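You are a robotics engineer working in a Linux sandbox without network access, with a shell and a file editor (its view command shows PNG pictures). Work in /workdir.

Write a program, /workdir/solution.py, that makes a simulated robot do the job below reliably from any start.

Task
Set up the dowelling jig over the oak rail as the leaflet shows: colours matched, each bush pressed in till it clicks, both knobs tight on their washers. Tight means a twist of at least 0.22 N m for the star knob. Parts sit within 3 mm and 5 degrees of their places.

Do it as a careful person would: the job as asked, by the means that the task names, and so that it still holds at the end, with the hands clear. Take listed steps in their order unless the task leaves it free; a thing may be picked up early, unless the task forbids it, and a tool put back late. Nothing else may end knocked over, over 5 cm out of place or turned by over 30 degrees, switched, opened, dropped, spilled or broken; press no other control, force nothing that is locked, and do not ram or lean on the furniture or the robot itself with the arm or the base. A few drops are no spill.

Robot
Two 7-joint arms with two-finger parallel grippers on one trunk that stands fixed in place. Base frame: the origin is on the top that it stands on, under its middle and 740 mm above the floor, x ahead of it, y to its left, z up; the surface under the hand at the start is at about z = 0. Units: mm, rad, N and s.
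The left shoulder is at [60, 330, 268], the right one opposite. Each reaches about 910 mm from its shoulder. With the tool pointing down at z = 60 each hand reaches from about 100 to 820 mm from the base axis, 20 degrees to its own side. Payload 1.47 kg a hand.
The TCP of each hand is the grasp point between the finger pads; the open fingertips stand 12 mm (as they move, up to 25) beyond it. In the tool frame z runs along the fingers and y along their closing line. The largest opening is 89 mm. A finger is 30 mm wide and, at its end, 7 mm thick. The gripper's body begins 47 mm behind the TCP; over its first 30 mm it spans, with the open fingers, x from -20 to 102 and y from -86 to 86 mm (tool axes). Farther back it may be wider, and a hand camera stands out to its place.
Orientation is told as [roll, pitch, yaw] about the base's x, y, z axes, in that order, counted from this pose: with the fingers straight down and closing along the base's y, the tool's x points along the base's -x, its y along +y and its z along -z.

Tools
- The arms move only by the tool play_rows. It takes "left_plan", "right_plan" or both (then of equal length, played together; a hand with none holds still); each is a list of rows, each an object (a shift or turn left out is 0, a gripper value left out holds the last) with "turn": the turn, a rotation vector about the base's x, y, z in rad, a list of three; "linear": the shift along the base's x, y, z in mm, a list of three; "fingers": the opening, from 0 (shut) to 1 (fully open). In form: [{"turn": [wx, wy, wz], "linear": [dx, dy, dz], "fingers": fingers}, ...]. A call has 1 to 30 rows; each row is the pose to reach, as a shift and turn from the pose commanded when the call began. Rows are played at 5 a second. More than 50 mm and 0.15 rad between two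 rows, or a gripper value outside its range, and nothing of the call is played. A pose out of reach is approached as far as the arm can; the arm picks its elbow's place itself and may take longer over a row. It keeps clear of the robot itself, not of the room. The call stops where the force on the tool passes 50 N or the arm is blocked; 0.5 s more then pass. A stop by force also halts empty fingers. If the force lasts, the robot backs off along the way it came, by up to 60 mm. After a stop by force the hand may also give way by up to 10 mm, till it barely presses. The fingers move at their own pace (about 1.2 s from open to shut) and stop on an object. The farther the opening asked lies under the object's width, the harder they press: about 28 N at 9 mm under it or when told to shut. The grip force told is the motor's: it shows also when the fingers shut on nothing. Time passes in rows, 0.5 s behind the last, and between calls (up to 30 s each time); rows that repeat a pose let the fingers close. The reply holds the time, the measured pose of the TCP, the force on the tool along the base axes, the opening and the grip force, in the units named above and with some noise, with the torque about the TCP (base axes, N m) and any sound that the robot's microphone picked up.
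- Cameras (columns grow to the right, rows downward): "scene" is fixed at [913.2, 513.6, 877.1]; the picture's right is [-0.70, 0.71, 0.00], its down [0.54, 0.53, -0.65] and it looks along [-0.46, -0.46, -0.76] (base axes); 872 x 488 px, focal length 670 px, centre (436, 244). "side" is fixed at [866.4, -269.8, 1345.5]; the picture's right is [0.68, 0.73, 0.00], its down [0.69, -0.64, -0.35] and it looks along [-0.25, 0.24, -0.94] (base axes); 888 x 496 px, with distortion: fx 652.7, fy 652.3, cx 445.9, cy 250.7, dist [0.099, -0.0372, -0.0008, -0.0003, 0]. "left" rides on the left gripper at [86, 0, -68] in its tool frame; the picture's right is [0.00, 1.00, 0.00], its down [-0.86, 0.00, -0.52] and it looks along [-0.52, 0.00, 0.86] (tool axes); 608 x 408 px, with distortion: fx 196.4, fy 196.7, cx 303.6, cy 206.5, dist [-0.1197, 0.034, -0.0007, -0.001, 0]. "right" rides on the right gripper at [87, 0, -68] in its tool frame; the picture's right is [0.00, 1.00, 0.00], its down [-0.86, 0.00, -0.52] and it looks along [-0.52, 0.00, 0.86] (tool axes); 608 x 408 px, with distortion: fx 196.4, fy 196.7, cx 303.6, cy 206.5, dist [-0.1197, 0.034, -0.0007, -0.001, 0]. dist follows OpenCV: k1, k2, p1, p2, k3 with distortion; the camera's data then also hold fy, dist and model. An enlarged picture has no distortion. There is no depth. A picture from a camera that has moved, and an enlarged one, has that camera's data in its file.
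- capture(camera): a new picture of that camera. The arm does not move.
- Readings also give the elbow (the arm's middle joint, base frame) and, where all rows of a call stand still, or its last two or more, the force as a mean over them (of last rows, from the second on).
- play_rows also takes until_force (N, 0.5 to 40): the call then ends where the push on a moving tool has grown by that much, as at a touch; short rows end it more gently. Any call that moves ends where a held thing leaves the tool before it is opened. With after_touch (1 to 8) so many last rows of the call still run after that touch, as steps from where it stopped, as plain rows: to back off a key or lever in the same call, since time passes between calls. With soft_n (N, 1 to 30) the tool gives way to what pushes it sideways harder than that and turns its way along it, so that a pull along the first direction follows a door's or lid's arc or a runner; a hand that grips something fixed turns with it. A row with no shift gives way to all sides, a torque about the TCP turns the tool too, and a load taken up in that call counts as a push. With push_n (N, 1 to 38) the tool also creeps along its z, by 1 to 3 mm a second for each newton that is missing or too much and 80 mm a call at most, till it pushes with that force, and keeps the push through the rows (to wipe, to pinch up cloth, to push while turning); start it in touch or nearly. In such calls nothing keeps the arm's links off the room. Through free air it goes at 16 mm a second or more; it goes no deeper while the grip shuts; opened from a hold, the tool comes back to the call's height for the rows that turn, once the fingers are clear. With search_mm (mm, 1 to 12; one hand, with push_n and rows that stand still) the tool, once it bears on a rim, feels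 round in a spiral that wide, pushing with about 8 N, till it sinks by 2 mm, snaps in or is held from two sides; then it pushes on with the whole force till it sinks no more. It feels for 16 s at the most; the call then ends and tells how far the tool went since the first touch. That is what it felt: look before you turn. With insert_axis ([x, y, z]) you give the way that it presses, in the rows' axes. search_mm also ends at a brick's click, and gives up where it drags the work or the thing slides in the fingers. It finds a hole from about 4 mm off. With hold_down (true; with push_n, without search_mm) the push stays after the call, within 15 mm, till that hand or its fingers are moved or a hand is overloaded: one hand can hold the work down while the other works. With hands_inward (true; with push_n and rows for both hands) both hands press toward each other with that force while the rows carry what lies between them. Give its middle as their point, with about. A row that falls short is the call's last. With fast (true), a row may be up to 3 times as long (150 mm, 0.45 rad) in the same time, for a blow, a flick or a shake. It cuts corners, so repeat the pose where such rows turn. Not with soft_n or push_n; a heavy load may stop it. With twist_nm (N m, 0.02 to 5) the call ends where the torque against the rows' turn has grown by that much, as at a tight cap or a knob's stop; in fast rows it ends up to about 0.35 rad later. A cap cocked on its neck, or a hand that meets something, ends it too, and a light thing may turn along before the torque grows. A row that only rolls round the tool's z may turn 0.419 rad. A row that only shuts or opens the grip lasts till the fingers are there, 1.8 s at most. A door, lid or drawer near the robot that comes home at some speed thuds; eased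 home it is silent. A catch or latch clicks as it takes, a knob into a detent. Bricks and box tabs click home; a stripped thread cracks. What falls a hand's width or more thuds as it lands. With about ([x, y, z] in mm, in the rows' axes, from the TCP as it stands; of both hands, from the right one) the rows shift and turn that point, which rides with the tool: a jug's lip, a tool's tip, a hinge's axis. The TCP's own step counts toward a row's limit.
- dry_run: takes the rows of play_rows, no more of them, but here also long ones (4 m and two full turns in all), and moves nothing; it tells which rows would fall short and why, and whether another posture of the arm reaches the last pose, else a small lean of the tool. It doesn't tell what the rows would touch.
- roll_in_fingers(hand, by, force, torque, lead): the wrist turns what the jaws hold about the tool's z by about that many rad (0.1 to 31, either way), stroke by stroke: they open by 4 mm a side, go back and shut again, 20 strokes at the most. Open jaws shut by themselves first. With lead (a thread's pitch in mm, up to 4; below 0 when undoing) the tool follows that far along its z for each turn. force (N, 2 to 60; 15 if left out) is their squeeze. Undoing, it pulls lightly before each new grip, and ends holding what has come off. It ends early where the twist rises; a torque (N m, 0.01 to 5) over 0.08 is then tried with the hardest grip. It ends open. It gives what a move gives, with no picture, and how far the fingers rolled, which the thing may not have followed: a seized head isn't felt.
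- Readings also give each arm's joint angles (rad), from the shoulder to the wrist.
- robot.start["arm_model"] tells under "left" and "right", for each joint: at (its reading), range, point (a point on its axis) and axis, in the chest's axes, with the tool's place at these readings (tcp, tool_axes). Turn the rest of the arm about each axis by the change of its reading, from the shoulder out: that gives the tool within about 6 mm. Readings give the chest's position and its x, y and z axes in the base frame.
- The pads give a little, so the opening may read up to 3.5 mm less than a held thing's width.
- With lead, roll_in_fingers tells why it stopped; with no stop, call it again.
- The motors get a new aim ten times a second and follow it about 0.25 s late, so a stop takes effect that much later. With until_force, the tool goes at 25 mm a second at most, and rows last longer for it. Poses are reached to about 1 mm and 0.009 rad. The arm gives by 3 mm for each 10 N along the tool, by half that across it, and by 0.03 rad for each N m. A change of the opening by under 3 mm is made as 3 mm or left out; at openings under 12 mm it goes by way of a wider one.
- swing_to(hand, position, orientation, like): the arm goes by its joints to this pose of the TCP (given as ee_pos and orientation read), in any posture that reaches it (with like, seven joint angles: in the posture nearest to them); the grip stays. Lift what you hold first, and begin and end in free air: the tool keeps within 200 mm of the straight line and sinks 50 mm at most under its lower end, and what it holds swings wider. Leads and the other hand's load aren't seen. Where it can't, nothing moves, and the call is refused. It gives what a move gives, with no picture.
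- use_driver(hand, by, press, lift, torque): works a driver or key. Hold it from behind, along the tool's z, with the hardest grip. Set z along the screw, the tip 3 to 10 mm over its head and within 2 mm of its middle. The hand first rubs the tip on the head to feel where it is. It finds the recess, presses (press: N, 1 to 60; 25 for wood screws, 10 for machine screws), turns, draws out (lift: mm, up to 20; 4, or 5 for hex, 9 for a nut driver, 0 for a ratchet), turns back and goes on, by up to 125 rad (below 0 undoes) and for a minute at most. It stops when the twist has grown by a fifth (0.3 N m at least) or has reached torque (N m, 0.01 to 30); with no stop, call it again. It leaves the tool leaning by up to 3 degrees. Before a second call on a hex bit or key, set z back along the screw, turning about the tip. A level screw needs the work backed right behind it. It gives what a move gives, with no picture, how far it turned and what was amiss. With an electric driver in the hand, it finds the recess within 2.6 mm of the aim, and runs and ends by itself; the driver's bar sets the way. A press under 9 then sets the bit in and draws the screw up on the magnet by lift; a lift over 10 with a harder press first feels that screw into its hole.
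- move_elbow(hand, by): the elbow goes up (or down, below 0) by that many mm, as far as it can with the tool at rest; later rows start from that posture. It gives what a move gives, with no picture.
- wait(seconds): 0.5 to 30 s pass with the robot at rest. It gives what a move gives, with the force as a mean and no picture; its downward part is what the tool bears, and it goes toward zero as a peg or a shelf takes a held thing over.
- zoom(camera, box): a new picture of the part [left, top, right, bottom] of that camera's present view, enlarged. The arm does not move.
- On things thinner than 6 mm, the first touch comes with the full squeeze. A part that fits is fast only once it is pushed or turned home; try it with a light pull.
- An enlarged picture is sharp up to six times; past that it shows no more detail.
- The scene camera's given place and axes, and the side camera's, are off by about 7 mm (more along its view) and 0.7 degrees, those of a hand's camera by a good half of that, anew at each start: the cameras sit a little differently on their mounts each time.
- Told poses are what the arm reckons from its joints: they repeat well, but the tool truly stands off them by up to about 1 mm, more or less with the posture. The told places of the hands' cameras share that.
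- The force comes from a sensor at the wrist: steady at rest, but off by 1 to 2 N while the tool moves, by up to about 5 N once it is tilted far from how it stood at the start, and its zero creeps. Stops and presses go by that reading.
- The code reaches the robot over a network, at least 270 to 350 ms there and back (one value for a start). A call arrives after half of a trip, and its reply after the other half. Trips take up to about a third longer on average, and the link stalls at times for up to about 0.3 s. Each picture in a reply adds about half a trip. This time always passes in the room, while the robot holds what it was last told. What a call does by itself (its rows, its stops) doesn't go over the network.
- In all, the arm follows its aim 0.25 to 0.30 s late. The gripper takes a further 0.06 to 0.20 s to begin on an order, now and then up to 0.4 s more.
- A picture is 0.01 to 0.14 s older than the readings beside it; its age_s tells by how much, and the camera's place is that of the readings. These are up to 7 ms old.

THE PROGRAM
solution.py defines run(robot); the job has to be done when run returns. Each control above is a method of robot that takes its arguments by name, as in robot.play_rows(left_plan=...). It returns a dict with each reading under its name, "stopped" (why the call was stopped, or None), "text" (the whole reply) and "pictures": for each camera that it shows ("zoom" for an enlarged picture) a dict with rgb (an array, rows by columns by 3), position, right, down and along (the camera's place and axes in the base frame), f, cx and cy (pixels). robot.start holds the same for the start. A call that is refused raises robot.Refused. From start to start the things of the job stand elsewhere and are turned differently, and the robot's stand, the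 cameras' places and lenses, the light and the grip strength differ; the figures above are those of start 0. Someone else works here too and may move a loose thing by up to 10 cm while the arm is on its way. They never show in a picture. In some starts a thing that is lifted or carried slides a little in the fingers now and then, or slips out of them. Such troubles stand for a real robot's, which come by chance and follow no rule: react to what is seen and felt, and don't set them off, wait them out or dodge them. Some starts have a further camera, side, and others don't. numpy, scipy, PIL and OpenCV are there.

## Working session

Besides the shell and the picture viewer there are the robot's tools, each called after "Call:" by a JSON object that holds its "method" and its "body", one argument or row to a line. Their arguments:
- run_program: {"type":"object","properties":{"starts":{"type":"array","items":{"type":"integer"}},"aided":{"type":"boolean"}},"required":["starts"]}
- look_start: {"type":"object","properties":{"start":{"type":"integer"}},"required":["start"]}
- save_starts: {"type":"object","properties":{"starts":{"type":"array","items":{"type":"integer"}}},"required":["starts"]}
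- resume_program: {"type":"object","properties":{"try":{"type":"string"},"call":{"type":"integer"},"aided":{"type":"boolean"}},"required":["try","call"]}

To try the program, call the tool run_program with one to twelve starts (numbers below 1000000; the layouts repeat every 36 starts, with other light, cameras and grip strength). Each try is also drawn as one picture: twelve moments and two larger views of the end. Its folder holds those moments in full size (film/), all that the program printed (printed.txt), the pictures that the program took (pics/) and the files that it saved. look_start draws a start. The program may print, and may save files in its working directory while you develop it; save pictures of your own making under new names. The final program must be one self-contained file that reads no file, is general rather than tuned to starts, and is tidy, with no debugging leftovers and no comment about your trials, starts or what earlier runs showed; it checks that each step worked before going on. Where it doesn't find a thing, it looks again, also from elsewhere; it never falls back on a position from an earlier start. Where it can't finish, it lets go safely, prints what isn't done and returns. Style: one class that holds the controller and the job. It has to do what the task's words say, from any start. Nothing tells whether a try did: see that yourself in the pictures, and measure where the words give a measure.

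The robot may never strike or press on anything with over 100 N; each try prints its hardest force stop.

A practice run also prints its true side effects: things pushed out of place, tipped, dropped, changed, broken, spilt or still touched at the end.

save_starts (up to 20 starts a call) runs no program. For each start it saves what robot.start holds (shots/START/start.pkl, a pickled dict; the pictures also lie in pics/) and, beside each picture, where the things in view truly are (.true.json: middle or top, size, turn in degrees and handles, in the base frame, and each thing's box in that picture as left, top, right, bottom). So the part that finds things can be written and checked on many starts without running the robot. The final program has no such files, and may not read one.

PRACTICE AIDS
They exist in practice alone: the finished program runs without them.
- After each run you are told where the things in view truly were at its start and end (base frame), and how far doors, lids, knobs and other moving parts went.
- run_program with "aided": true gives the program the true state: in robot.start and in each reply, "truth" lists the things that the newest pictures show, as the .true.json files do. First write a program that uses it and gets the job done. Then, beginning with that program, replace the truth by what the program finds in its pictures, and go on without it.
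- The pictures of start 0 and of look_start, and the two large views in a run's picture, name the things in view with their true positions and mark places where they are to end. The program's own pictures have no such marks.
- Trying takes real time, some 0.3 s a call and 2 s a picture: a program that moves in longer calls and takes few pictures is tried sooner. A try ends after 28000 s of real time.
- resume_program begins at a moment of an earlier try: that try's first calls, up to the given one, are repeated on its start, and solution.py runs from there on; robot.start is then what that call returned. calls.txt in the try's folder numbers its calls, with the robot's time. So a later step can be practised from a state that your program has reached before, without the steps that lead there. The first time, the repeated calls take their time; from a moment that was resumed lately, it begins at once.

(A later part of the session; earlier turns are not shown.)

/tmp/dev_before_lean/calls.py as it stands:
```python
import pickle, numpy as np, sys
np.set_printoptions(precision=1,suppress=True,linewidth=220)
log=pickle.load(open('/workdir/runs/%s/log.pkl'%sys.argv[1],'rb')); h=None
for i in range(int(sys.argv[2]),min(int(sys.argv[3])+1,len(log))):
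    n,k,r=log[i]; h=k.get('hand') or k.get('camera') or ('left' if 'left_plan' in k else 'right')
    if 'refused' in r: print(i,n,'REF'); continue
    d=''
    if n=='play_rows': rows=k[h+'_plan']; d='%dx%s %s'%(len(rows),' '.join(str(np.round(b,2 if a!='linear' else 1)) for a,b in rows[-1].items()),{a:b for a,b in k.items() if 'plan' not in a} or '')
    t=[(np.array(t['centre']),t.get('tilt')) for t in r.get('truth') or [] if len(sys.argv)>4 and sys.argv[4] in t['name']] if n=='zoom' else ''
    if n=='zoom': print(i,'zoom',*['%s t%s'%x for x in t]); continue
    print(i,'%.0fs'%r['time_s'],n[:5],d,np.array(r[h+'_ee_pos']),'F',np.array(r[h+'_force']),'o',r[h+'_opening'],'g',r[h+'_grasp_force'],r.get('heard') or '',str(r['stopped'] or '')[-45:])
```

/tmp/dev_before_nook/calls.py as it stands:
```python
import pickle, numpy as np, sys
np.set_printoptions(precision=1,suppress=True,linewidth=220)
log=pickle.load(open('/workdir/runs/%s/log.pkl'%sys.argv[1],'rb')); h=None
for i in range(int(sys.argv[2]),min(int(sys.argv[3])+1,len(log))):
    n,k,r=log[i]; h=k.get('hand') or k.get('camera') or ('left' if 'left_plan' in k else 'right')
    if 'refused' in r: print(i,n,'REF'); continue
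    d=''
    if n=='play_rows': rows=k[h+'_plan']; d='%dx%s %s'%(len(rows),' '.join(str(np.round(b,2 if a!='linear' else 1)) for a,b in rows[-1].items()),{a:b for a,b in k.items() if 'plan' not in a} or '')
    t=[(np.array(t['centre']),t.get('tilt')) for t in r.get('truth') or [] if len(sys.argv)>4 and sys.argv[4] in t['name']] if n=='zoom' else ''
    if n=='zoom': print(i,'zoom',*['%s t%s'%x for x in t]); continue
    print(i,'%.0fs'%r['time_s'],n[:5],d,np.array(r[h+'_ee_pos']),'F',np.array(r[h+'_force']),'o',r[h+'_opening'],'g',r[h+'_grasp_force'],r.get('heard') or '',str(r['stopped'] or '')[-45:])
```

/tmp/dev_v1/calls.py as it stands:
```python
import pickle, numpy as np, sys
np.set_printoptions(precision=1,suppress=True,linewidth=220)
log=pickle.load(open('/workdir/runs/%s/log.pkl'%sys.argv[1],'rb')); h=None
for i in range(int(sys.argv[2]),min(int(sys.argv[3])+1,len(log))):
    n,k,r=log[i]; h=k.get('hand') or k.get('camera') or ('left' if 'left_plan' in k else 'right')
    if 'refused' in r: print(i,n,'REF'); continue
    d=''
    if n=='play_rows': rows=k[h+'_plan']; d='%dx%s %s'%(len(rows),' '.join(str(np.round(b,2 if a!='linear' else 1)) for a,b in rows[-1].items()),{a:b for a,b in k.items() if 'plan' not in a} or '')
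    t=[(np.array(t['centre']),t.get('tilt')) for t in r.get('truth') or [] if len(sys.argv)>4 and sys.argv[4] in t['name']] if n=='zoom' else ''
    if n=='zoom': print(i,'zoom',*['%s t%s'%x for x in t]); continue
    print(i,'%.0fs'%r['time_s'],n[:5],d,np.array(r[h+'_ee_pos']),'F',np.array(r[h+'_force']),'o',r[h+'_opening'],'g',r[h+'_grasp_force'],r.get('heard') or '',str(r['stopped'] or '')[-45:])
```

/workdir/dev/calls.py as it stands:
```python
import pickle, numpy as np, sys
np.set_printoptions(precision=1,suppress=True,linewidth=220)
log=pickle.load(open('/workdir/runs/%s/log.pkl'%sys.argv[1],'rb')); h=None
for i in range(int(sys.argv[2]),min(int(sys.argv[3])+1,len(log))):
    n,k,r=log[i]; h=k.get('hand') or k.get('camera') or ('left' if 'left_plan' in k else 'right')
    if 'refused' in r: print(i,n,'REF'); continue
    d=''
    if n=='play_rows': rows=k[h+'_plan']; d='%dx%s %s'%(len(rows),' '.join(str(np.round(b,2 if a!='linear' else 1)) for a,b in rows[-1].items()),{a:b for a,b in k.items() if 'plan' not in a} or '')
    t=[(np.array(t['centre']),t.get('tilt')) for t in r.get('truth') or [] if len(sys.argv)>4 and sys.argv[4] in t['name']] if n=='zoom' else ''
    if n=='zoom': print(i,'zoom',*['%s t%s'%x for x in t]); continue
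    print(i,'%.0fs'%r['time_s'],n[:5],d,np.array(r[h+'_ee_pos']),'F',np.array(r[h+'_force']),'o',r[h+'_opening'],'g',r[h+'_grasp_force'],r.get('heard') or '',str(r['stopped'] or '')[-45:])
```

View /workdir/runs/035_start116/film.png

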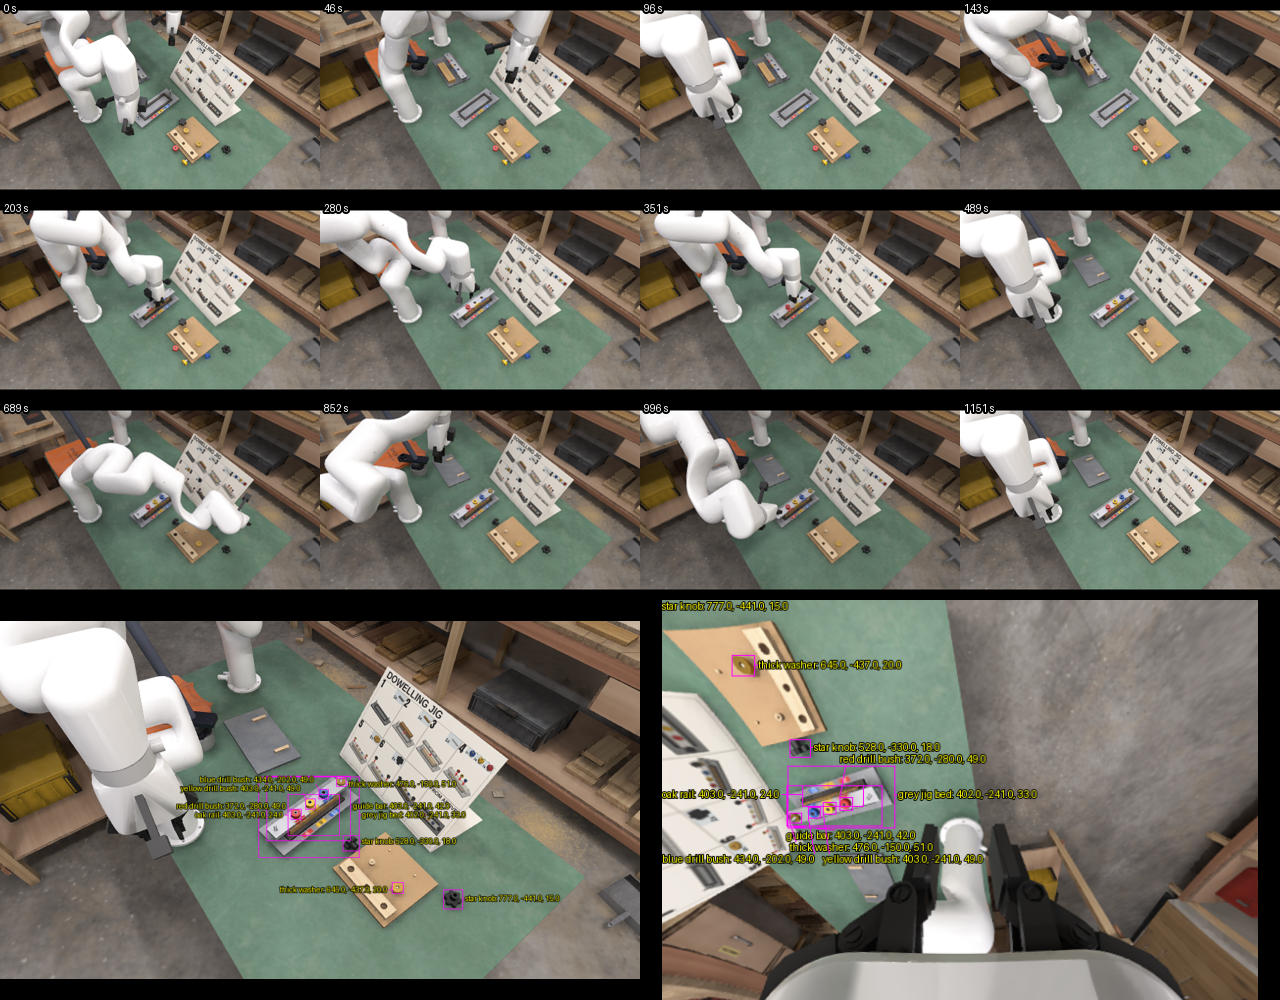

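```bash
cd /workdir && cat dev/p1_geom.py
```

```text
"""Set up the dowelling jig: rail, guide bar, three bushes, two washers, two knobs.

Every thing is a small model of boxes and cylinders. The same models serve to
find the things in the pictures, to measure them in the fingers and to keep
the arms clear of them. Units are mm, rad and N; poses are 4 x 4 matrices.
"""
import functools
import itertools

import cv2
import numpy as np
from scipy.sparse.csgraph import dijkstra
from scipy.spatial.transform import Rotation

X, Y, Z = np.eye(3)
DOWN = np.diag([-1.0, 1.0, -1.0])
HANDS = ("left", "right")


# ---------------------------------------------------------------- geometry

def turn(vector):
    return Rotation.from_rotvec(vector).as_matrix()


def turn_vector(R):
    return Rotation.from_matrix(R).as_rotvec()


def unit(v):
    return v / np.maximum(np.linalg.norm(v, axis=-1, keepdims=True), 1e-9)


def pose(p=(0, 0, 0), R=np.eye(3)):
    T = np.eye(4)
    T[:3, :3], T[:3, 3] = R, p
    return T


def inverse(T):
    return pose(-T[:3, :3].T @ T[:3, 3], T[:3, :3].T)


def apply(T, points):
    return np.asarray(points) @ T[:3, :3].T + T[:3, 3]


def shifted(T, shift):
    return pose(T[:3, 3] + shift, T[:3, :3])


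def between(A, B, share):
    """The pose that lies a share of the way from A to B."""
    spin = turn_vector(B[:3, :3] @ A[:3, :3].T)
    return pose(A[:3, 3] + share * (B - A)[:3, 3], turn(share * spin) @ A[:3, :3])


def level(T):
    """A pose set flat on the bench."""
    return pose(T[:3, 3] * (1, 1, 0), turn(heading(T[:3, 0]) * Z))


def angle(a, b):
    return float(np.arccos(np.clip(unit(a) @ unit(b), -1, 1)))


def align(a, b):
    """The least turn that takes direction a to direction b."""
    axis = np.cross(a, b)
    if np.linalg.norm(axis) < 1e-6:
        axis = np.cross(a, X if abs(a[0]) < 0.9 else Y)
    return turn(unit(axis) * angle(a, b))


def heading(v):
    return float(np.arctan2(v[1], v[0]))


def wrapped(a, period=2 * np.pi):
    return (a + period / 2) % period - period / 2


def ramp(x, low, high):
    return np.clip((x - low) / (high - low), 0, 1)


def box(paint, x, y, z, frame=np.eye(4), **extra):
    """A solid that spans the given (from, to) ranges of a frame."""
    ends = np.array([x, y, z], float)
    half = np.abs(ends[:, 1] - ends[:, 0]) / 2
    corners = np.array(list(itertools.product((-1, 1), repeat=3))) * half
    T = frame @ pose(ends.mean(1))
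    return dict(paint=paint, T=T, half=half, round=0, corners=apply(T, corners), **extra)


def cylinder(paint, radius, z, at=(0, 0), **extra):
    half = np.array([radius, radius, abs(z[1] - z[0]) / 2])
    a = np.arange(48) * np.pi / 24
    corners = np.vstack([np.c_[np.cos(a), np.sin(a), np.full(48, s)] for s in (-1, 1)]) * half
    T = pose([*at, np.mean(z)])
    return dict(paint=paint, T=T, half=half, round=2, corners=apply(T, corners), **extra)


def ball(centre, radius):
    return dict(box(None, *[(c - radius, c + radius) for c in centre]), round=3)


def placed(solids, T):
    return [dict(s, T=T @ s["T"], corners=apply(T, s["corners"])) for s in solids]


def corners_of(solids, T=np.eye(4)):
    return apply(T, np.vstack([s["corners"] for s in solids]))


def lowest(solids, T):
    return float(corners_of(solids, T)[:, 2].min())


def distance(solid, points):
    """Signed distance of points from a solid."""
    p = solid["T"][:3, :3].T @ (points - solid["T"][:3, 3]).reshape(-1, 3).T
    k = max(solid["round"], 1)
    p[k - 1] = np.sqrt((p[:k] ** 2).sum(0))
    p = np.abs(p[k - 1:]) - solid["half"][k - 1:, None]
    return (np.sqrt((np.maximum(p, 0) ** 2).sum(0)) + np.minimum(p.max(0), 0)).reshape(points.shape[:-1])


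def clearance(points, margins, solids, floor=0.0):
    """For each set of points, the least room (up to 20 mm) that is left beyond their margins."""
    room = points[..., 2] - floor
    low, high = points.min((0, 1)), points.max((0, 1))
    for s in solids:
        near = margins.max() + 20
        a, b = s["corners"].min(0) - near, s["corners"].max(0) + near
        if (a < high).all() and (b > low).all():
            inside = np.ones(room.shape, bool)
            for i in range(3):
                inside &= (points[..., i] > a[i]) & (points[..., i] < b[i])
            room[inside] = np.minimum(room[inside], distance(s, points[inside]) - s.get("margin", 0))
    return np.minimum((room - margins).min(1), 20)


def surface(solid, spacing):
    """Points on a solid's surface."""
    steps = [np.linspace(-1, 1, int(np.ceil(2 * h / spacing)) + 1 + (h < 1e-6)) for h in solid["half"]]
    p = np.array(list(itertools.product(*steps)))
    p = p[np.abs(p).max(1) == 1]
    if solid["round"]:
        p[:, :2] = unit(p[:, :2]) * np.abs(p[:, :2]).max(1, keepdims=True)
    return apply(solid["T"], p * solid["half"])


def trace(solid, origin, rays, grow=0.0):
    """How far along each ray it enters the solid; infinite where it misses."""
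    R, half = solid["T"][:3, :3], np.maximum(solid["half"] + grow, 1e-3)
    o, d, k = (origin - solid["T"][:3, 3]) @ R, R.T @ rays.T + 1e-12, solid["round"]
    middle, width = -o[:, None] / d, half[:, None] / np.abs(d)
    near, far = (middle - width).max(0), (middle + width).min(0)
    if k:
        a, b = (d[:k] ** 2).sum(0), o[:k] @ d[:k]
        root = b * b - a * (o[:k] @ o[:k] - half[0] ** 2)
        width = np.sqrt(np.maximum(root, 0))
        near = np.maximum(near, (-b - width) / a)
        far = np.where(root > 0, np.minimum(far, (-b + width) / a), -np.inf)
    return np.where((near <= far) & (far > 0), near, np.inf)


# ---------------------------------------------------------------- pictures

def project(view, points):
    """Array coordinates (column, row) of points; far outside for those behind the lens."""
    p = (np.asarray(points) - view["T"][:3, 3]) @ view["T"][:3, :3]
    depth = np.maximum(p[..., 2], 1e-3)
    x, y = np.clip(p[..., 0] / depth, -4, 4), np.clip(p[..., 1] / depth, -4, 4)
    if view["dist"] is not None:
        k1, k2, p1, p2, _ = view["dist"]
        r = np.minimum(x * x + y * y, 4.5)
        s = 1 + k1 * r + k2 * r * r
        x, y = (x * s + 2 * p1 * x * y + p2 * (r + 2 * x * x),
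                y * s + p1 * (r + 2 * y * y) + 2 * p2 * x * y)
    uv = np.stack([x, y], -1) * view["f"] + view["centre"]
    return np.where(p[..., 2:] > 5, uv, -1e4)


def in_picture(view, uv, margin=1):
    rows, columns = view["rgb"].shape[:2]
    return ((uv >= margin) & (uv <= np.array([columns, rows]) - 1 - margin)).all(-1)


def rays_through(view, uv):
    flat = (np.asarray(uv, float).reshape(-1, 2) - view["centre"]) / view["f"]
    return unit(np.c_[flat, np.ones(len(flat))]) @ view["T"][:3, :3].T


def sample(image, uv):
    """Interpolated values of an image on a two-dimensional grid of coordinates."""
    return cv2.remap(image, uv.astype(np.float32), None, cv2.INTER_LINEAR, borderMode=cv2.BORDER_REPLICATE)


def likeness(paint, rgb):
    """How much colours look like a paint, from 0 to 1. The bench top has brightness 1."""
    r, g, b = np.moveaxis(rgb, -1, 0)
    light = np.maximum(np.maximum(r, g), b)
    r, g, b = np.log(r + 0.04), np.log(g + 0.04), np.log(b + 0.04)
    warm, yellow = r - g, (r + g) / 2 - b
    if paint == "green":
        return ramp(warm, -0.09, -0.17) * ramp(np.abs(yellow), 0.32, 0.2)
    if paint == "red":
        glare = ramp(warm, 0.15, 0.28) * ramp(g - b, 0.1, 0.03)
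        return np.maximum(ramp(warm, 0.42, 0.6) * ramp(yellow - warm, 0.25, 0.0), glare)
    if paint == "blue":
        return ramp(yellow, -0.25, -0.45) * ramp(light, 0.2, 0.35)
    if paint == "yellow":
        return ramp(yellow - warm, 0.45, 0.65) * ramp(light, 0.3, 0.5)
    if paint == "brass":
        glare = ramp(light, 1.65, 1.85) * ramp(warm, 0.15, 0.1) * ramp(yellow, 0.12, 0.25)
        return np.maximum(ramp(yellow - warm, 0.38, 0.55) * ramp(light, 0.3, 0.5), glare)
    if paint == "wood":
        return (ramp(warm, 0.04, 0.11) * ramp(warm, 0.55, 0.42) * ramp(yellow, 0.14, 0.26)
                * ramp(yellow - warm, 0.65, 0.48) * ramp(light, 0.35, 0.55))
    plain = ramp(np.abs(warm), 0.17, 0.09) * ramp(np.abs(yellow), 0.26, 0.15)
    if paint == "plate":
        return plain * ramp(light, 0.45, 0.7)
    if paint in ("steel", "bright"):
        return plain * ramp(light, 0.2, 0.4)
    if paint == "paper":
        return ramp(np.abs(warm), 0.09, 0.04) * ramp(np.abs(yellow - 0.03), 0.13, 0.06) * ramp(light, 0.8, 1.15)
    if paint == "frame":
        return ramp(light, 1.0, 0.75) * ramp(warm, -0.12, -0.05) * ramp(warm, 0.4, 0.3)
    tinted = ramp(warm, -0.12, -0.2) * ramp(light, 0.3, 0.45)
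    return ramp(light, 1.05, 0.75) * (1 - tinted) * ramp(np.abs(yellow) * light, 0.2, 0.1)


def filling(paint, rgb):
    """The likeness of colours within an outline, where glare may have bleached brass to white."""
    white = 0.6 * ramp(rgb.min(-1), 1.4, 1.65) if paint == "brass" else 0
    return np.maximum(likeness(paint, rgb), white)


def outline(view, corners, spacing):
    """Points on the outline of a convex body, with the outward normals in the picture."""
    camera = inverse(view["T"])
    if apply(camera, corners)[:, 2].min() < 30:
        corners = np.linspace(corners[:8, None], corners[:8], 12).reshape(-1, 3)
        corners = corners[apply(camera, corners)[:, 2] > 30]
        if len(corners) < 40:
            return np.zeros((0, 3)), np.zeros((0, 2))
    p = apply(camera, corners)
    flat = (p[:, :2] / p[:, 2:] * view["f"]).astype(np.float32)
    hull = cv2.convexHull(flat, returnPoints=False)[:, 0]
    ring = np.r_[hull, hull[0]]
    run = np.r_[0, np.cumsum(np.linalg.norm(np.diff(flat[ring], axis=0), axis=1))]
    count = int(np.clip(run[-1] / spacing, 12, 240))
    at = (np.arange(count) + 0.5) * run[-1] / count
    side = np.searchsorted(run, at) - 1
    a, b = corners[ring[side]], corners[ring[side + 1]]
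    points = a + (b - a) * ((at - run[side]) / (run[side + 1] - run[side]))[:, None]
    along = unit(project(view, points + 0.1 * unit(b - a)) - project(view, points))
    return points, np.c_[along[:, 1], -along[:, 0]]


def edges(view, solids, others=()):
    """The visible outline points of the painted solids: places, picture normals, solid numbers."""
    found = []
    for i, s in enumerate(solids):
        if s["paint"]:
            corners = s["corners"][np.argsort(s["corners"][:, 2])[4:]] if s["paint"] in PLATES else s["corners"]
            found.append((*outline(view, corners, 7), i))
    points, normals = np.vstack([f[0] for f in found]), np.vstack([f[1] for f in found])
    owner = np.concatenate([np.full(len(f[0]), f[2]) for f in found])
    keep = in_picture(view, project(view, points), 3)
    points, normals, owner = points[keep], normals[keep], owner[keep]
    eye = view["T"][:3, 3]
    rays, depth = unit(points - eye), np.linalg.norm(points - eye, axis=1)
    paints = np.array([str(s["paint"]) for s in solids])[owner]
    keep = np.ones(len(points), bool)
    for i, s in enumerate([*solids, *others]):
        if s["half"].min() > 0.2:
            own = i < len(solids)
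            hit = trace(s, eye, rays, -0.2 if own else 0.7)
            lost = np.isfinite(hit) & (paints == s["paint"]) & (own or s["paint"] == "dark")
            if s["paint"] == "plate":
                lost |= (paints == "bright") & np.isfinite(hit) & np.isinf(trace(s, eye, rays, -8))
            keep &= (owner == i) | ((hit > depth) & ~lost)
    return points[keep], normals[keep], owner[keep]


def match(view, solids, others, reach):
    """Pair a model's outlines with the picture's edges within about `reach` mm.

    Returns the points, for each the way in which a shift moves it across its
    edge, how far (mm) it has to go, and how well (0 to 1) an edge supports it.
    """
    points, normals, owner = edges(view, solids, others)
    if len(points) == 0:
        return points, points, np.zeros(0), np.zeros(0)
    uv = project(view, points)
    slope = np.stack([((project(view, points + 0.1 * e) - uv) * normals).sum(1) * 10 for e in np.eye(3)], 1)
    scale = np.linalg.norm(slope, axis=1)
    sigma = np.maximum(reach * scale, 1.2)[:, None]
    offsets = np.linspace(-2.5, 2.5, 31) * sigma
    step = np.maximum(sigma / 6, 1.0)[..., None] * normals[:, None]
    line = uv[:, None] + offsets[..., None] * normals[:, None]
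    inner, outer = sample(view["rgb"], line - step), sample(view["rgb"], line + step)
    light = cv2.dilate((inner + outer).mean(-1) / 2, np.ones((1, 13)))
    contrast = np.linalg.norm(inner - outer, axis=-1) / (0.2 + 0.85 * light)
    inner, outer = sample(view["rgb"], line - 2.5 * step), sample(view["rgb"], line + 2.5 * step)
    agree = np.ones_like(contrast)
    for i in np.unique(owner):
        paint, rows = solids[i]["paint"], owner == i
        if paint != "edge":
            inside = filling(paint, inner[rows])
            outside = likeness(paint, outer[rows])
            if paint in PLATES:
                outside *= ramp(outer[rows].mean(-1) / (inner[rows].mean(-1) + 0.01), 0.7, 0.9)
            agree[rows] = inside * (1 - 0.8 * outside)
    strength = ramp(contrast, 0.06, 3.0) ** 0.5 * (0.03 + agree)
    weight = (strength * contrast ** 0.5) ** 2 * np.exp(-0.5 * (offsets / sigma) ** 2) + 1e-12
    weight /= weight.sum(1, keepdims=True)
    shift = (weight * offsets).sum(1)
    support = ramp((weight * strength).sum(1), 0.03, 0.2) * np.exp(-0.125 * (shift / sigma[:, 0]) ** 4)
    return points, slope / scale[:, None], shift / scale, support


def equations(view, solids, others, reach, centre):
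    """Weighted rows that tie a small shift and a turn about a centre to the edges in a picture."""
    points, across, shift, support = match(view, solids, others, reach)
    weight = np.sqrt(support / (1 + (shift / reach) ** 2) / 8) / max(0.15, 0.4 * reach, view["doubt"])
    return np.c_[across, np.cross(points - centre, across)] * weight[:, None], shift * weight


def resemblance(view, solids, others):
    """How well a picture shows the solids, from 0 to 1, and what share of them is in sight."""
    corners, size = project(view, corners_of(solids)), np.array(view["rgb"].shape[1::-1])
    low, high = corners.min(0), corners.max(0) if corners.min() > -5e3 else 2 * size
    low, high = np.clip((low, high), -0.3 * size, 1.3 * size)
    if (high <= low).any() or corners.max() < -5e3:
        return 0.0, 0.0
    pad = 0.1 * (high - low).min()
    uv = np.stack(np.meshgrid(*np.linspace(low - pad, high + pad, 56).T), -1)
    eye, rays = view["T"][:3, 3], rays_through(view, uv)
    depths = np.array([trace(s, eye, rays) - 0.05 * (s["half"].min() < 0.2) for s in solids])
    depth, nearest = depths.min(0), depths.argmin(0)
    hit = np.isfinite(depth)
    free = in_picture(view, uv).ravel()
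    middle = np.linalg.norm(solids[0]["T"][:3, 3] - eye)
    for s in others:
        behind = np.where(hit, depth, np.inf if s["paint"] == solids[0]["paint"] else middle)
        free &= trace(s, eye, rays, 1.0) >= behind
    share = (hit & free).sum() / max(hit.sum(), 1)
    if share < 0.1:
        return 0.0, share
    rgb, paints = sample(view["rgb"], uv).reshape(-1, 3), np.array([str(s["paint"]) for s in solids])[nearest]
    scores, weights = [], []
    for paint in set(paints[hit & free]) - {"edge", "None"}:
        where = hit & free & (paints == paint)
        scores.append(filling(paint, rgb[where]).mean())
        weights.append(np.sqrt(where.sum()))
    fill = np.average(scores, weights=weights) if scores else 0.0
    if solids[0]["round"] and (free & ~hit).any():
        fill /= 1 + likeness(solids[0]["paint"], rgb[free & ~hit]).sum() / (hit & free).sum()
    _, _, shift, support = match(view, solids, others, 0.6)
    fit = (support * np.exp(-(shift / (0.6 + view["doubt"])) ** 2)).mean() if len(shift) else 0.0
    return float(np.sqrt(fill * fit)), share


def in_line(view, solids, others):
    """Those of the other solids that may show in front of the given ones or behind them."""
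    if not others:
        return []
    eye, corners = view["T"][:3, 3], corners_of(solids)
    sight = unit(corners.mean(0) - eye)
    cone = np.arccos((unit(corners - eye) @ sight).min()) + 0.08
    offsets = np.array([s["T"][:3, 3] for s in others]) - eye
    radii = np.linalg.norm([s["half"] for s in others], axis=1) / np.linalg.norm(offsets, axis=1)
    near = (radii > 1) | (np.arccos(unit(offsets) @ sight) < cone + np.arcsin(np.minimum(radii, 1)))
    return list(itertools.compress(others, near))


def fit(model, start, views, scene, spread, reaches, axes=np.eye(3)):
    """Move a model onto its edges in the views; returns its pose and how well they then show it.

    `spread` tells how far the start may be off: three shifts along and three turns about `axes`.
    """
    frame = np.kron(np.eye(2), axes)
    prior, T = frame @ np.diag(1 / np.square(spread)) @ frame.T, start
    others = [in_line(view, placed(model, T), scene + view["own"] + view["robot"]) for view in views]
    for reach in reaches:
        solids, centre = placed(model, T), T[:3, 3]
        rows = [equations(view, solids, hiding, reach, centre) for view, hiding in zip(views, others)]
        J, misfit = np.vstack([r[0] for r in rows]), np.concatenate([r[1] for r in rows])
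        gone = np.r_[centre - start[:3, 3], turn_vector(T[:3, :3] @ start[:3, :3].T)]
        step = np.linalg.solve(J.T @ J + prior, J.T @ misfit - prior @ gone)
        T = pose(centre + step[:3], turn(step[3:]) @ T[:3, :3])
    scores, shares = np.array([resemblance(view, placed(model, T), hiding)
                               for view, hiding in zip(views, others)]).T
    return T, float(scores @ shares / max(shares.sum(), 0.25))


# -------------------------------------------------------------- bench maps

CELL = 4.0
GRID = np.stack(np.meshgrid(np.arange(-40, 1040, CELL), np.arange(-720, 720, CELL), indexing="ij"), -1)


def blank(image, solid, grow):
    """Clear the cells of a map that lie under a solid or within `grow` mm of it."""
    cells = np.rint((solid["corners"][:, :2] - GRID[0, 0]) / CELL).astype(np.int32)
    hull = cv2.convexHull(np.ascontiguousarray(cells[:, ::-1]))
    cv2.polylines(cv2.fillConvexPoly(image, hull, 0), [hull], True, 0, max(1, int(2 * grow / CELL)))


def depth_within(area, points):
    """How far (mm) points lie inside the area that a map marks."""
    depths = CELL * cv2.distanceTransform(np.pad(area, 1), cv2.DIST_L2, 5)
    return sample(depths, np.atleast_2d((points[..., 1::-1] - GRID[0, 0, ::-1]) / CELL + 1)[None])[0]


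def sight_map(view, solids):
    """For every eighth pixel, how far the camera sees before it meets one of the solids."""
    rows, columns = view["rgb"].shape[:2]
    uv = np.stack(np.meshgrid(np.arange(0, columns + 7, 8), np.arange(0, rows + 7, 8)), -1)
    rays, depth = rays_through(view, uv), np.full(uv.size // 2, 3000.0)
    for s in solids:
        depth = np.minimum(depth, np.maximum(trace(s, view["T"][:3, 3], rays, 2.0), 0))
    return cv2.erode(depth.reshape(uv.shape[:2]).astype(np.float32), np.ones((2, 2)))


def paint_map(views, paint, height):
    """How much each cell of a level plane looks like a paint; steep and sharp views count most."""
    points = np.dstack([GRID, np.full(GRID.shape[:2], height)])
    total, weights = np.zeros(GRID.shape[:2]), np.full(GRID.shape[:2], 1e-4)
    for view in views:
        rough = in_picture(view, project(view, points[::10, ::10]), -40)
        if rough.any():
            cells = tuple(slice(max(10 * i.min() - 10, 0), 10 * i.max() + 10) for i in np.nonzero(rough))
            uv, offset = project(view, points[cells]), view["T"][:3, 3] - points[cells]
            far = np.linalg.norm(offset, axis=-1)
            weight = in_picture(view, uv) * (sample(view["sight"], uv / 8) > far - 25)
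            weight = weight * ((offset[..., 2] / far) ** 6 * (view["f"][0] / far) ** 2 if height < 40 else 1)
            total[cells] += weight * likeness(paint, sample(view["rgb"], uv))
            weights[cells] += weight
    return (total / weights).astype(np.float32)


def pattern(model):
    """Rings of points just inside and outside each painted face: (paint, points, weight of each)."""
    rings = []
    for s in model[:1] if model[0]["round"] else model:
        if s["paint"] not in (None, "edge"):
            thin = 2 if s["round"] else int(s["half"].argmin())
            wide = [i for i in range(3) if i != thin]
            half = s["half"][wide]
            inset = np.clip(0.1 * half.min(), 5, 12)
            if s["round"]:
                shape = np.array([turn(k * np.pi / 6 * Z)[:2, 0] for k in range(12)])
            else:
                shape = np.array(list(itertools.product(*[np.linspace(-1, 1, 3 + int(h ** 0.5 / 3)) for h in half])))
                shape = shape[np.abs(shape).max(1) == 1]
            for sign, size in ((1, np.maximum(half - inset, 0)), (-1, half + inset + 3)):
                points = np.tile(s["half"], (len(shape), 1))
                points[:, wide] = shape * size
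                rings.append((s["paint"], apply(s["T"], points), sign * half.sum() ** 0.5 / len(shape)))
    total = sum(weight * len(points) for _, points, weight in rings[::2])
    return [(paint, points, weight / total) for paint, points, weight in rings]


def sightings(model, heights, maps, area, count):
    """The likeliest level poses of a model in the paint maps, as (score, pose), the best first."""
    pad, (rows, columns) = 70, GRID.shape[:2]
    padded = functools.cache(lambda paint, level: np.pad(maps(paint, level), pad))
    best, choice = np.zeros((rows, columns), np.float32), np.zeros((rows, columns), int)
    yaws = [0] if model[0]["round"] else np.radians(np.arange(0, 360, 4))
    poses, rings = [pose(z * Z, turn(yaw * Z)) for z in heights for yaw in yaws], pattern(model)
    for number, T in enumerate(poses):
        score = np.zeros_like(best)
        for paint, points, weight in rings:
            for i, j, k in np.rint(apply(T, points) / (CELL, CELL, 12)).astype(int) + (pad, pad, 0):
                score += np.float32(weight) * padded(paint, 12 * max(k, 0))[i:i + rows, j:j + columns]
        choice[score > best] = number
        best = np.maximum(best, score * area)
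    found = []
    for _ in range(count):
        cell = np.unravel_index(best.argmax(), best.shape)
        if best[cell] > 0.12:
            found.append((float(best[cell]), shifted(poses[choice[cell]], (*GRID[cell], 0))))
        best[np.linalg.norm(GRID - GRID[cell], axis=-1) < 24] = 0
    return found


def blob_centre(views, solid, guess):
    """The point near a guess at which the views agree on a patch of a round solid's paint and size."""
    steps = np.arange(-21, 22, 1.5)
    heights = np.arange(max(3, guess[2] - 27), max(40, guess[2] + 15), 1.5)
    points = np.array(list(itertools.product(steps + guess[0], steps + guess[1], heights)))
    score = -(np.linalg.norm((points - guess) * (1, 1, 0.5), axis=1) / 70) ** 2
    for view in views:
        image = cv2.resize(filling(solid["paint"], view["rgb"][::2, ::2]), None, fx=0.5, fy=0.5)
        radius = solid["half"][0] * view["f"][0] / np.linalg.norm(guess - view["T"][:3, 3]) / 4
        image = cv2.GaussianBlur(image, (0, 0), 0.6 * radius) - 0.7 * cv2.GaussianBlur(image, (0, 0), 1.3 * radius)
        score += sample(image, project(view, points)[None] / 4)[0]
    return points[score.argmax()]


def fit_round(model, guess, views, scene):
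    """The pose and score of a round part near a guess, whichever way it stands or lies."""
    centre, spread = blob_centre(views, model[0], guess), (6, 6, 6, 0.4, 0.4, 0.4)
    turns = [turn(yaw * Z) @ turn(tilt * Y) for tilt in (0, np.pi) for yaw in (0, np.pi / 6)]
    turns += [turn(k * np.pi / 4 * Z) @ turn(1.4 * Y) for k in range(8)]
    fits = [fit(model, pose(centre, R), views, scene, spread, (4, 3, 2, 1.2)) for R in turns]
    fits = [fit(model, T @ pose(R=turn(spin * Z)), views, scene, spread, (2.5, 1.6, 1, 0.7, 0.5, 0.4))
            for T, _ in sorted(fits, key=lambda f: -f[1])[:3]
            for spin in ((0, np.pi / 6) if len(model) > 6 else (0,))]
    heights = [min(distance(s, T[None, :3, 3])[0] for s in scene if not s["round"]) for T, _ in fits]
    T, score = max(((T, score * ramp(lowest(model, T), -9, -3) * ramp(height, -2, 1))
                    for (T, score), height in zip(fits, heights)), key=lambda f: f[1])
    return shifted(T, max(-lowest(model, T), 0) * Z), score
```

```bash
cd /workdir && cat dev/p2_models.py
```

```text
# ------------------------------------------------------------------ models
# A solid without paint only hides things and stands in the way; a flat one is
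# only a mark to be seen. Round parts have their origin in the middle of the
# piece that the fingers take, with z up when they stand the right way.

COLOURS = ("red", "yellow", "blue")
PLATE_TOP, RAIL_TOP, BAR_TOP, STUD_TOP = 12.0, 36.0, 48.0, 66.0
STUD_X, BUSH_X, THREAD_PITCH = 118.0, dict(zip(COLOURS, (-50.0, 0.0, 50.0))), 1.25
BORE = dict(zip(COLOURS, (3.6, 4.6, 5.6)))
SHANK = dict(zip(COLOURS, (6.0, 7.0, 8.0)))


def label(colour, y, z):
    return box(colour, (BUSH_X[colour] - 16.8, BUSH_X[colour] + 16.8), y, (z, z))


def bush_model(colour):
    return [cylinder(colour, 12.8, (-6, 6)), cylinder("steel", SHANK[colour], (-17, -6)),
            cylinder("dark", BORE[colour], (6, 6)), cylinder("dark", BORE[colour] - 0.5, (-17, -17))]


LEAFLET_FACE = pose((0, -96.5, 0), turn(-0.52 * X))
MODELS = {
    "bed": [box("plate", (-139.8, 139.8), (-54.8, 54.8), (0, 11.3)),
            box("frame", (-102.3, 102.3), (-34.7, 34.7), (PLATE_TOP, 19.2)),
            *[label(c, (-52, -38), PLATE_TOP) for c in COLOURS],
            *[cylinder(None, 4, (PLATE_TOP, STUD_TOP - 0.5), (x, 0)) for x in (-STUD_X, STUD_X)],
            *[cylinder("edge", 3, (STUD_TOP, STUD_TOP), (x, 0)) for x in (-STUD_X, STUD_X)]],
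    "board": [box("wood", (-94.8, 94.8), (-89.6, 89.6), (0, 9)),
              box(None, (-85, 85), (-77, -43), (9, 22)),
              box("edge", (-84.8, 84.8), (-76.8, -43), (22, 22)),
              *[cylinder(None, 3, (9, 21), (x, y)) for x in (-45, 45) for y in (-3, 58)]],
    "tray": [box("steel", (-140, 140), (-75, 75), (0, 9)),
             *[box("wood", (x - 6, x + 6), (15, 65), (9, 17)) for x in (-85, 85)]],
    "leaflet": [box("paper", (-210, 210), (0, 3), (0, 303), LEAFLET_FACE, margin=5),
                box(None, (-210, 210), (-96.5, 96.5), (0, 4), margin=3),
                box(None, (-135, 135), (-10, 65), (0, 145))],
    "rail": [box("wood", (-90, 90), (-22.5, 22.5), (-12, 12))],
    "bar": [box("bright", (-134, 134), (-20, 20), (-6, 6)),
            *[label(c, (-19.5, -13.6), 6) for c in COLOURS],
            *[cylinder("edge", SHANK[c] + 0.4, (6, 6), (BUSH_X[c], 0)) for c in COLOURS],
            *[cylinder("edge", 4.4, (6, 6), (x, 0)) for x in (-STUD_X, STUD_X)]],
    "washer": [cylinder("brass", 12.95, (-3, 3)),
               *[cylinder("edge", 4.2, (z, z)) for z in (-3, 3)]],
    "knob": [cylinder("dark", 15.7, (-6.2, 6.2)), cylinder("dark", 9.5, (-22.2, -6.2)),
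             *[cylinder("dark", 5.1, (-6.2, 6.2), 15.4 * turn(k * np.pi / 3 * Z)[:2, 0]) for k in range(6)]],
    **{c: bush_model(c) for c in COLOURS},
}
PARTS = ("rail", "bar", *COLOURS, "washer 1", "washer 2", "knob 1", "knob 2")
SYMMETRY = {"rail": 2, "bar": 1, "knob": 6}
LEAN_AT_HOME = {"rail": 0.8, "bar": 0.8, "washer": 0.55, "knob": 0.8, **dict.fromkeys(COLOURS, 1.06)}
# Heights over a part's place: at which it enters it, is let go, and counts as put in.
ENTRY = {"rail": 7.5, "bar": 30.0, "washer": 18.0, "knob": 12.0, **dict.fromkeys(COLOURS, 11.0)}
LET_GO = {"rail": 0.0, "bar": 0.0, "washer": 2.0, "knob": 6.0, **dict.fromkeys(COLOURS, 2.0)}
PUT_IN = {"rail": 2.8, "bar": 2.8, "washer": 4.0, "knob": 9.5, **dict.fromkeys(COLOURS, 4.5)}
KNOB_FLATS, KNOB_CLEAR = 36.9, 53.0     # openings that hold a knob, and that pass round its lobes
TIGHTENING = 0.4            # the twist (N m) that a knob has to hold, well over the 0.22 asked for
THREAD_RUN = 7.3            # how far a knob goes down from its first thread to its washer
STEEPEST = 1.1              # the tool's greatest tilt
PLATES = ("plate", "bright")    # paints of boxes whose sides are too dark to show: their top face is the outline
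RIVALS = {"brass": ("yellow",), "dark": ("frame",), "steel": ("plate", "bright", "frame"), "bright": ("plate", "frame")}
TRUNK = [cylinder(None, 48, (0, 60)), box(None, (-90, 60), (-32, 32), (60, 125)),
         cylinder(None, 26, (0, 1200), (-5, 0))]
TALLEST = 275.0             # nothing on the bench stands higher
FULL_OPENING = 88.7
ARM_GIVE = 0.3              # mm for each newton along the tool
HOVER = 70.0                # the hand comes to a part from so far above, and leaves it so far
STRETCHED_ELBOW = 0.66      # the fourth joint's reading just short of a straight arm
WIDE = (6, 5, 4, 3, 2, 1.5, 1, 0.6, 0.4)    # how far a fit reaches for edges, round by round
NARROW = (3, 2.2, 1.5, 1, 0.6, 0.4, 0.3)
JOINT_WEIGHTS = np.array([1.5, 1.5, 1.0, 1.2, 0.7, 0.7, 0.35])


def finger_tip(opening):
    """How far the finger tips stand beyond the TCP: the linkage swings them out as they shut."""
    return float(np.sqrt(53 ** 2 - (opening / 2 - 10) ** 2) - 28.4)


def hand_model(opening):
    """The fingers, their linkage and the gripper's body, in the tool frame."""
    tip, y = finger_tip(opening), opening / 2
    solids = []
    for s in (-1, 1):
        solids += [box("dark", (-15, 15), (s * (y + 0.3), s * (y + 7.6)), (tip - 36.3, tip)),
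                   box("dark", (-7.7, 7.7), (s * (y + 6), s * (y + 14.1)), (tip - 45, tip - 10.9)),
                   box(None, (-17, 17), (s * (y + 2), s * (y + 24)), (tip - 70, tip - 36)),
                   box(None, (-7, 7), (s * (y + 2), s * (0.72 * y + 55)), (tip - 100, tip - 54))]
    camera = pose((91, 0, -82), turn(-0.54 * Y))
    return solids + [box(None, (-23, 30), (-52, 52), (-90, -47)), box(None, (-34, 37), (-52, 52), (-150, -90)),
                     box(None, (-56, -33), (-18, 18), (-119, -79)),
                     box(None, (-13, 13), (-13, 13), (-13, 13), camera, lens=True),
                     box(None, (-70, -12), (-5, 5), (-6, 6), pose((91, 0, -83), turn(-0.6 * Y)), lens=True),
                     box(None, (-9, 9), (30, 52), (-173, -155)), cylinder(None, 38, (-290, -150))]


@functools.cache
def hand_points(opening, fine):
    """Points on the hand and the room that each needs: little at work, more on the way."""
    points, margins = [], []
    for s in hand_model(opening)[:-1 if fine else None]:
        points.append(surface(s, (5.2 if s["paint"] else 22) if fine else 40))
        margins.append(np.full(len(points[-1]), (1.3 if s["paint"] else 6) if fine else 20))
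    return np.vstack(points), np.concatenate(margins)


def headroom(tools, opening):
    """The room that the hand has over the bench at each pose."""
    points, margins = hand_points(round(opening), True)
    return (tools[:, 2, :3] @ points.T + tools[:, 2, 3:] - margins).min(1)


def kind(name):
    return name.split()[0]


def is_round(name):
    return bool(MODELS[kind(name)][0]["round"])


def spun(T, count):
    """A pose, turned about its own z in so many equal steps."""
    return np.array([T @ pose(R=turn(2 * np.pi * k / count * Z)) for k in range(count)])


def home(name):
    """Where a part belongs, in the bed's frame."""
    if name in COLOURS:
        return pose((BUSH_X[name], 0, BAR_TOP + 6))
    stud = STUD_X if name.endswith("1") else -STUD_X
    return pose({"rail": (0, 0, RAIL_TOP - 12), "bar": (0, 0, BAR_TOP - 6), "washer": (stud, 0, BAR_TOP + 3),
                 "knob": (stud, 0, BAR_TOP + 6 + 22.2)}[kind(name)])


def toppled(name, T):
    """How a round part lies on the bench once it has fallen on its side."""
    R = align(T[:3, 2], unit(T[:3, 2] * (1, 1, 0))) @ T[:3, :3]
    if kind(name) == "knob":
        R = R @ turn(wrapped(heading(R[2, :2]) - np.pi / 6, np.pi / 3) * Z)
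    return pose((*T[:2, 3], -lowest(MODELS[kind(name)], pose(R=R))), R)


@functools.cache
def grips(part):
    """The ways to take a part: (cost, lean, width, holds), with the holds as (cost, tool pose on the part)."""
    _, half_width, half_height = MODELS[part][0]["half"]
    if is_round(part):
        sides = [(0, KNOB_FLATS, 0), (np.pi / 6, 41, 0.8)] if part == "knob" else [(0, 2 * half_width, 0)]
        leans, offsets, patch_x = np.arange(-165, 181, 15), (0, -3, 3, -6, 6, -10, 10), [0]
    else:
        sides = [(0, 2 * half_width, 0), (np.pi, 2 * half_width, 0)]
        leans, offsets, patch_x = np.arange(-45, 46, 15), (0, -20, 20, -40, 40), np.arange(-80, 81, 2)
    patch = np.array(list(itertools.product(patch_x, [0], np.linspace(-half_height, half_height, 25))))
    found = []
    for (spin, width, extra), lean in itertools.product(sides, np.radians(leans)):
        R, tip, holds = turn(spin * Z) @ turn(lean * Y) @ DOWN, finger_tip(width), []
        for offset, beyond in itertools.product(offsets, (10, 7, 5.5, 4.2, 3, 1.6, 0, -2, -4, -6, -9)):
            aside = R[:, 0] if is_round(part) else X
            grip = pose(offset * aside - (tip - beyond) * R[:, 2], R)
            x, _, z = apply(inverse(grip), patch).T
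            covered = ((np.abs(x) < 14) & (z < tip - 0.5)).sum() / (25 if is_round(part) else 25 * 14)
            lopsided = offset != 0 and lean == 0 and is_round(part)
            if covered > (0.42 if is_round(part) else 0.22):
                cost = 2 * (1 - min(covered, 1)) + 0.03 * abs(offset) + 0.01 * abs(beyond - 7)
                holds.append((cost + 1.3 * lopsided, grip))
        found.append((extra + 0.3 * min(abs(lean), np.pi - abs(lean)), abs(lean), width,
                      sorted(holds, key=lambda hold: hold[0])))
    return sorted(found, key=lambda family: family[0])


def pushers(corners, point, way):
    """Poses from which the shut fingers push a body along a way through a point, and their costs."""
    low, high, found = max(corners[:, 2].min(), 0), corners[:, 2].max(), []
    heights = [low + z for z in (3, 6, 12) if z == 3 or low + z < high - 6]
    behind = point + (((corners - point) @ way).min() - 4) * way
    pads = np.vstack([surface(s, 4) for s in hand_model(0) if s["paint"]]) - finger_tip(0) * Z
    for lean, spin, aside, z in itertools.product((0, -0.4, 0.4, -0.8, 0.8), range(4), (0, -7, 7), heights):
        R = turn((heading(way) + spin * np.pi / 2) * Z) @ turn(lean * Y) @ DOWN
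        at = pads @ R.T
        depth = at[:, 2].min()
        front = (at[at[:, 2] - depth < high - z] @ way).max()
        tip = np.r_[(behind - front * way + aside * np.cross(Z, way))[:2], z - depth]
        found.append((pose(tip - finger_tip(0) * R[:, 2], R), 0.1 * abs(aside) + (spin % 2 == 0)))
    return [np.array(column) for column in zip(*found)]
```

```bash
cd /workdir && python3 dev/calls.py 035_start116 36 70 | cut -c1-150; python3 dev/calls.py 035_start116 325 360 | cut -c1-150; cat dev/seq.py
```

```text
36 64s swing  [ 228.6 -565.5  370. ] F [ 0.2 -0.1  0.1] o 40.0 g 0.1  
37 67s swing  [418.1 393.1 384.9] F [-0.1  0.2 -0.2] o 40.0 g 0.1  
38 70s swing  [ 399.5 -234.5  210.8] F [-0.2  0.   0.3] o 40.0 g 0.2  
39 zoom
40 zoom
41 76s swing  [ 402.4 -187.4  204.2] F [-0.3  0.1 -0.1] o 40.0 g 0.1  
42 zoom
43 zoom
44 83s swing  [ 350.3 -241.3  203.6] F [0.2 0.  0.3] o 40.0 g 0.1  
45 zoom
46 zoom
47 96s swing  [414.2 386.  386. ] F [-0.1  0.1  0.4] o 40.0 g 0.0  
48 99s swing  [228.5 565.9 369.7] F [-0.2  0.   0.1] o 40.0 g 0.1  
49 101s swing  [ 574.6 -469.1  186.7] F [-0.2 -0.1  0.4] o 40.0 g 0.0  
50 zoom
51 zoom
52 zoom
53 zoom
54 zoom
55 108s swing  [ 552.4 -484.1  182.8] F [-0.1  0.   0.5] o 40.0 g 0.0  
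56 zoom
57 zoom
58 zoom
59 zoom
60 zoom
61 118s swing  [ 729.9 -453.3  194.6] F [-0.2  0.   0.1] o 40.0 g 0.1  
62 zoom
63 123s swing  [ 753.6 -444.8  199.2] F [0.  0.1 0.4] o 40.0 g 0.0  
64 zoom
65 128s play_ 1x0.65  [ 753.7 -444.7  199.3] F [0.  0.1 0.4] o 58.0 g 0.0  
66 129s swing  [ 610.8 -106.3  265.5] F [-0.1  0.1  0.8] o 58.0 g 0.1  
67 132s swing  [179.7 -10.4 110.1] F [-0.1  0.1  0.3] o 58.0 g 0.0  
68 zoom
69 135s play_ 3x[  0.1   0.5 -35.9] [-0.  0.  0.] {'until_force': 10} [180.1  -9.6  74.2] F [ 0.  -0.2  0.5] o 58.0 g 0.1  
70 138s play_ 9x[ -0.3  -0.3 -35. ] [ 0. -0. -0.] {'until_force': 6} [179.8 -10.5  39.1] F [ 0.  -0.1  0.4] o 58.0 g 0.1  
325 zoom
326 zoom
327 zoom
328 672s swing  [ 560.6 -290.2  399.9] F [ 0.4  0.2 -0.1] o 32.5 g 0.1  
329 zoom
330 zoom
331 zoom
332 zoom
333 689s swing  [ 788.3 -350.1  162. ] F [-0.3  0.6  1.3] o 32.5 g 0.1  
334 zoom
335 694s swing  [ 795.3 -329.3  177.2] F [0.3 0.4 0.9] o 32.5 g 0.2  
336 zoom
337 699s swing  [ 559.4 -349.3  195.3] F [0.3 0.  0. ] o 32.5 g 0.1  
338 zoom
339 703s swing  [ 493.7 -344.6  195. ] F [ 0.4 -0.1  0.4] o 32.5 g 0.0  
340 zoom
341 712s swing  [ 789.1 -349.3  162.3] F [-0.5  0.4  1.3] o 32.5 g 0.0  
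342 zoom
343 718s swing  [ 795.6 -329.3  176.8] F [0.1 0.  0.8] o 32.5 g 0.0  
344 zoom
345 721s swing  [ 737.4 -455.3  183.6] F [ 0.4 -0.3  0.2] o 32.5 g 0.2  
346 zoom
347 zoom
348 727s swing  [ 761.9 -446.3  186.9] F [ 0.  -0.1  0.3] o 32.5 g 0.0  
349 zoom
350 zoom
351 734s swing  [ 368.3 -334.9  217.7] F [0.3 0.1 0.1] o 32.5 g 0.1  
352 zoom
353 738s swing  [ 308.6 -364.   217.2] F [0.2 0.1 0.3] o 32.5 g 0.0  
354 zoom
355 742s swing  [ 537.9 -363.7  196.8] F [ 0.5 -0.1  0.2] o 32.5 g 0.0  
356 zoom
357 746s swing  [ 597.4 -334.   197.1] F [ 0.2  0.  -0.1] o 32.5 g 0.1  
358 zoom
359 751s play_ 9x[ 0.  0. 70.] [0. 0. 0.]  [ 598.  -334.   267.2] F [ 0.3  0.  -0.1] o 32.5 g 0.3  
360 752s play_ 4x[ 0.   0.  77.8] [0. 0. 0.]  [ 598.2 -333.4  344.2] F [ 0.5  0.1 -0.4] o 32.5 g 0.1  
"""pictures of a clean run by call number: python3 dev/seq.py run cols width call..."""
import sys,glob,os,cv2,numpy as np
d='/workdir/runs/'+sys.argv[1]
L=[l.split() for l in open(d+'/calls.txt')]
z=[int(l[0]) for l in L if l[3]=='zoom']
files=sorted((f for f in glob.glob(d+'/pics/*_zoom.png')),key=lambda f:int(os.path.basename(f).split('_')[0]))
at=dict(zip(z,files)); cols,w=int(sys.argv[2]),int(sys.argv[3])
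a,b=map(int,sys.argv[4:6]); ims=[]
for c in z:
    if a<=c<=b:
        im=cv2.resize(cv2.imread(at[c]),(w,w*2//3),interpolation=cv2.INTER_AREA); cv2.putText(im,str(c),(4,18),0,0.6,(255,255,255),2); ims.append(im); print(c,os.path.basename(at[c]))
ims+=[np.zeros_like(ims[0])]*(-len(ims)%cols)
cv2.imwrite(sys.argv[6] if len(sys.argv)>6 else '/workdir/m.png',np.vstack([np.hstack(ims[i:i+cols]) for i in range(0,len(ims),cols)]))
```

```bash
cd /workdir && python3 dev/seq.py 035_start116 4 380 49 64 m.png >/dev/null; python3 dev/seq.py 035_start116 4 380 333 358 m1.png >/dev/null
```

```text
(no output)
```

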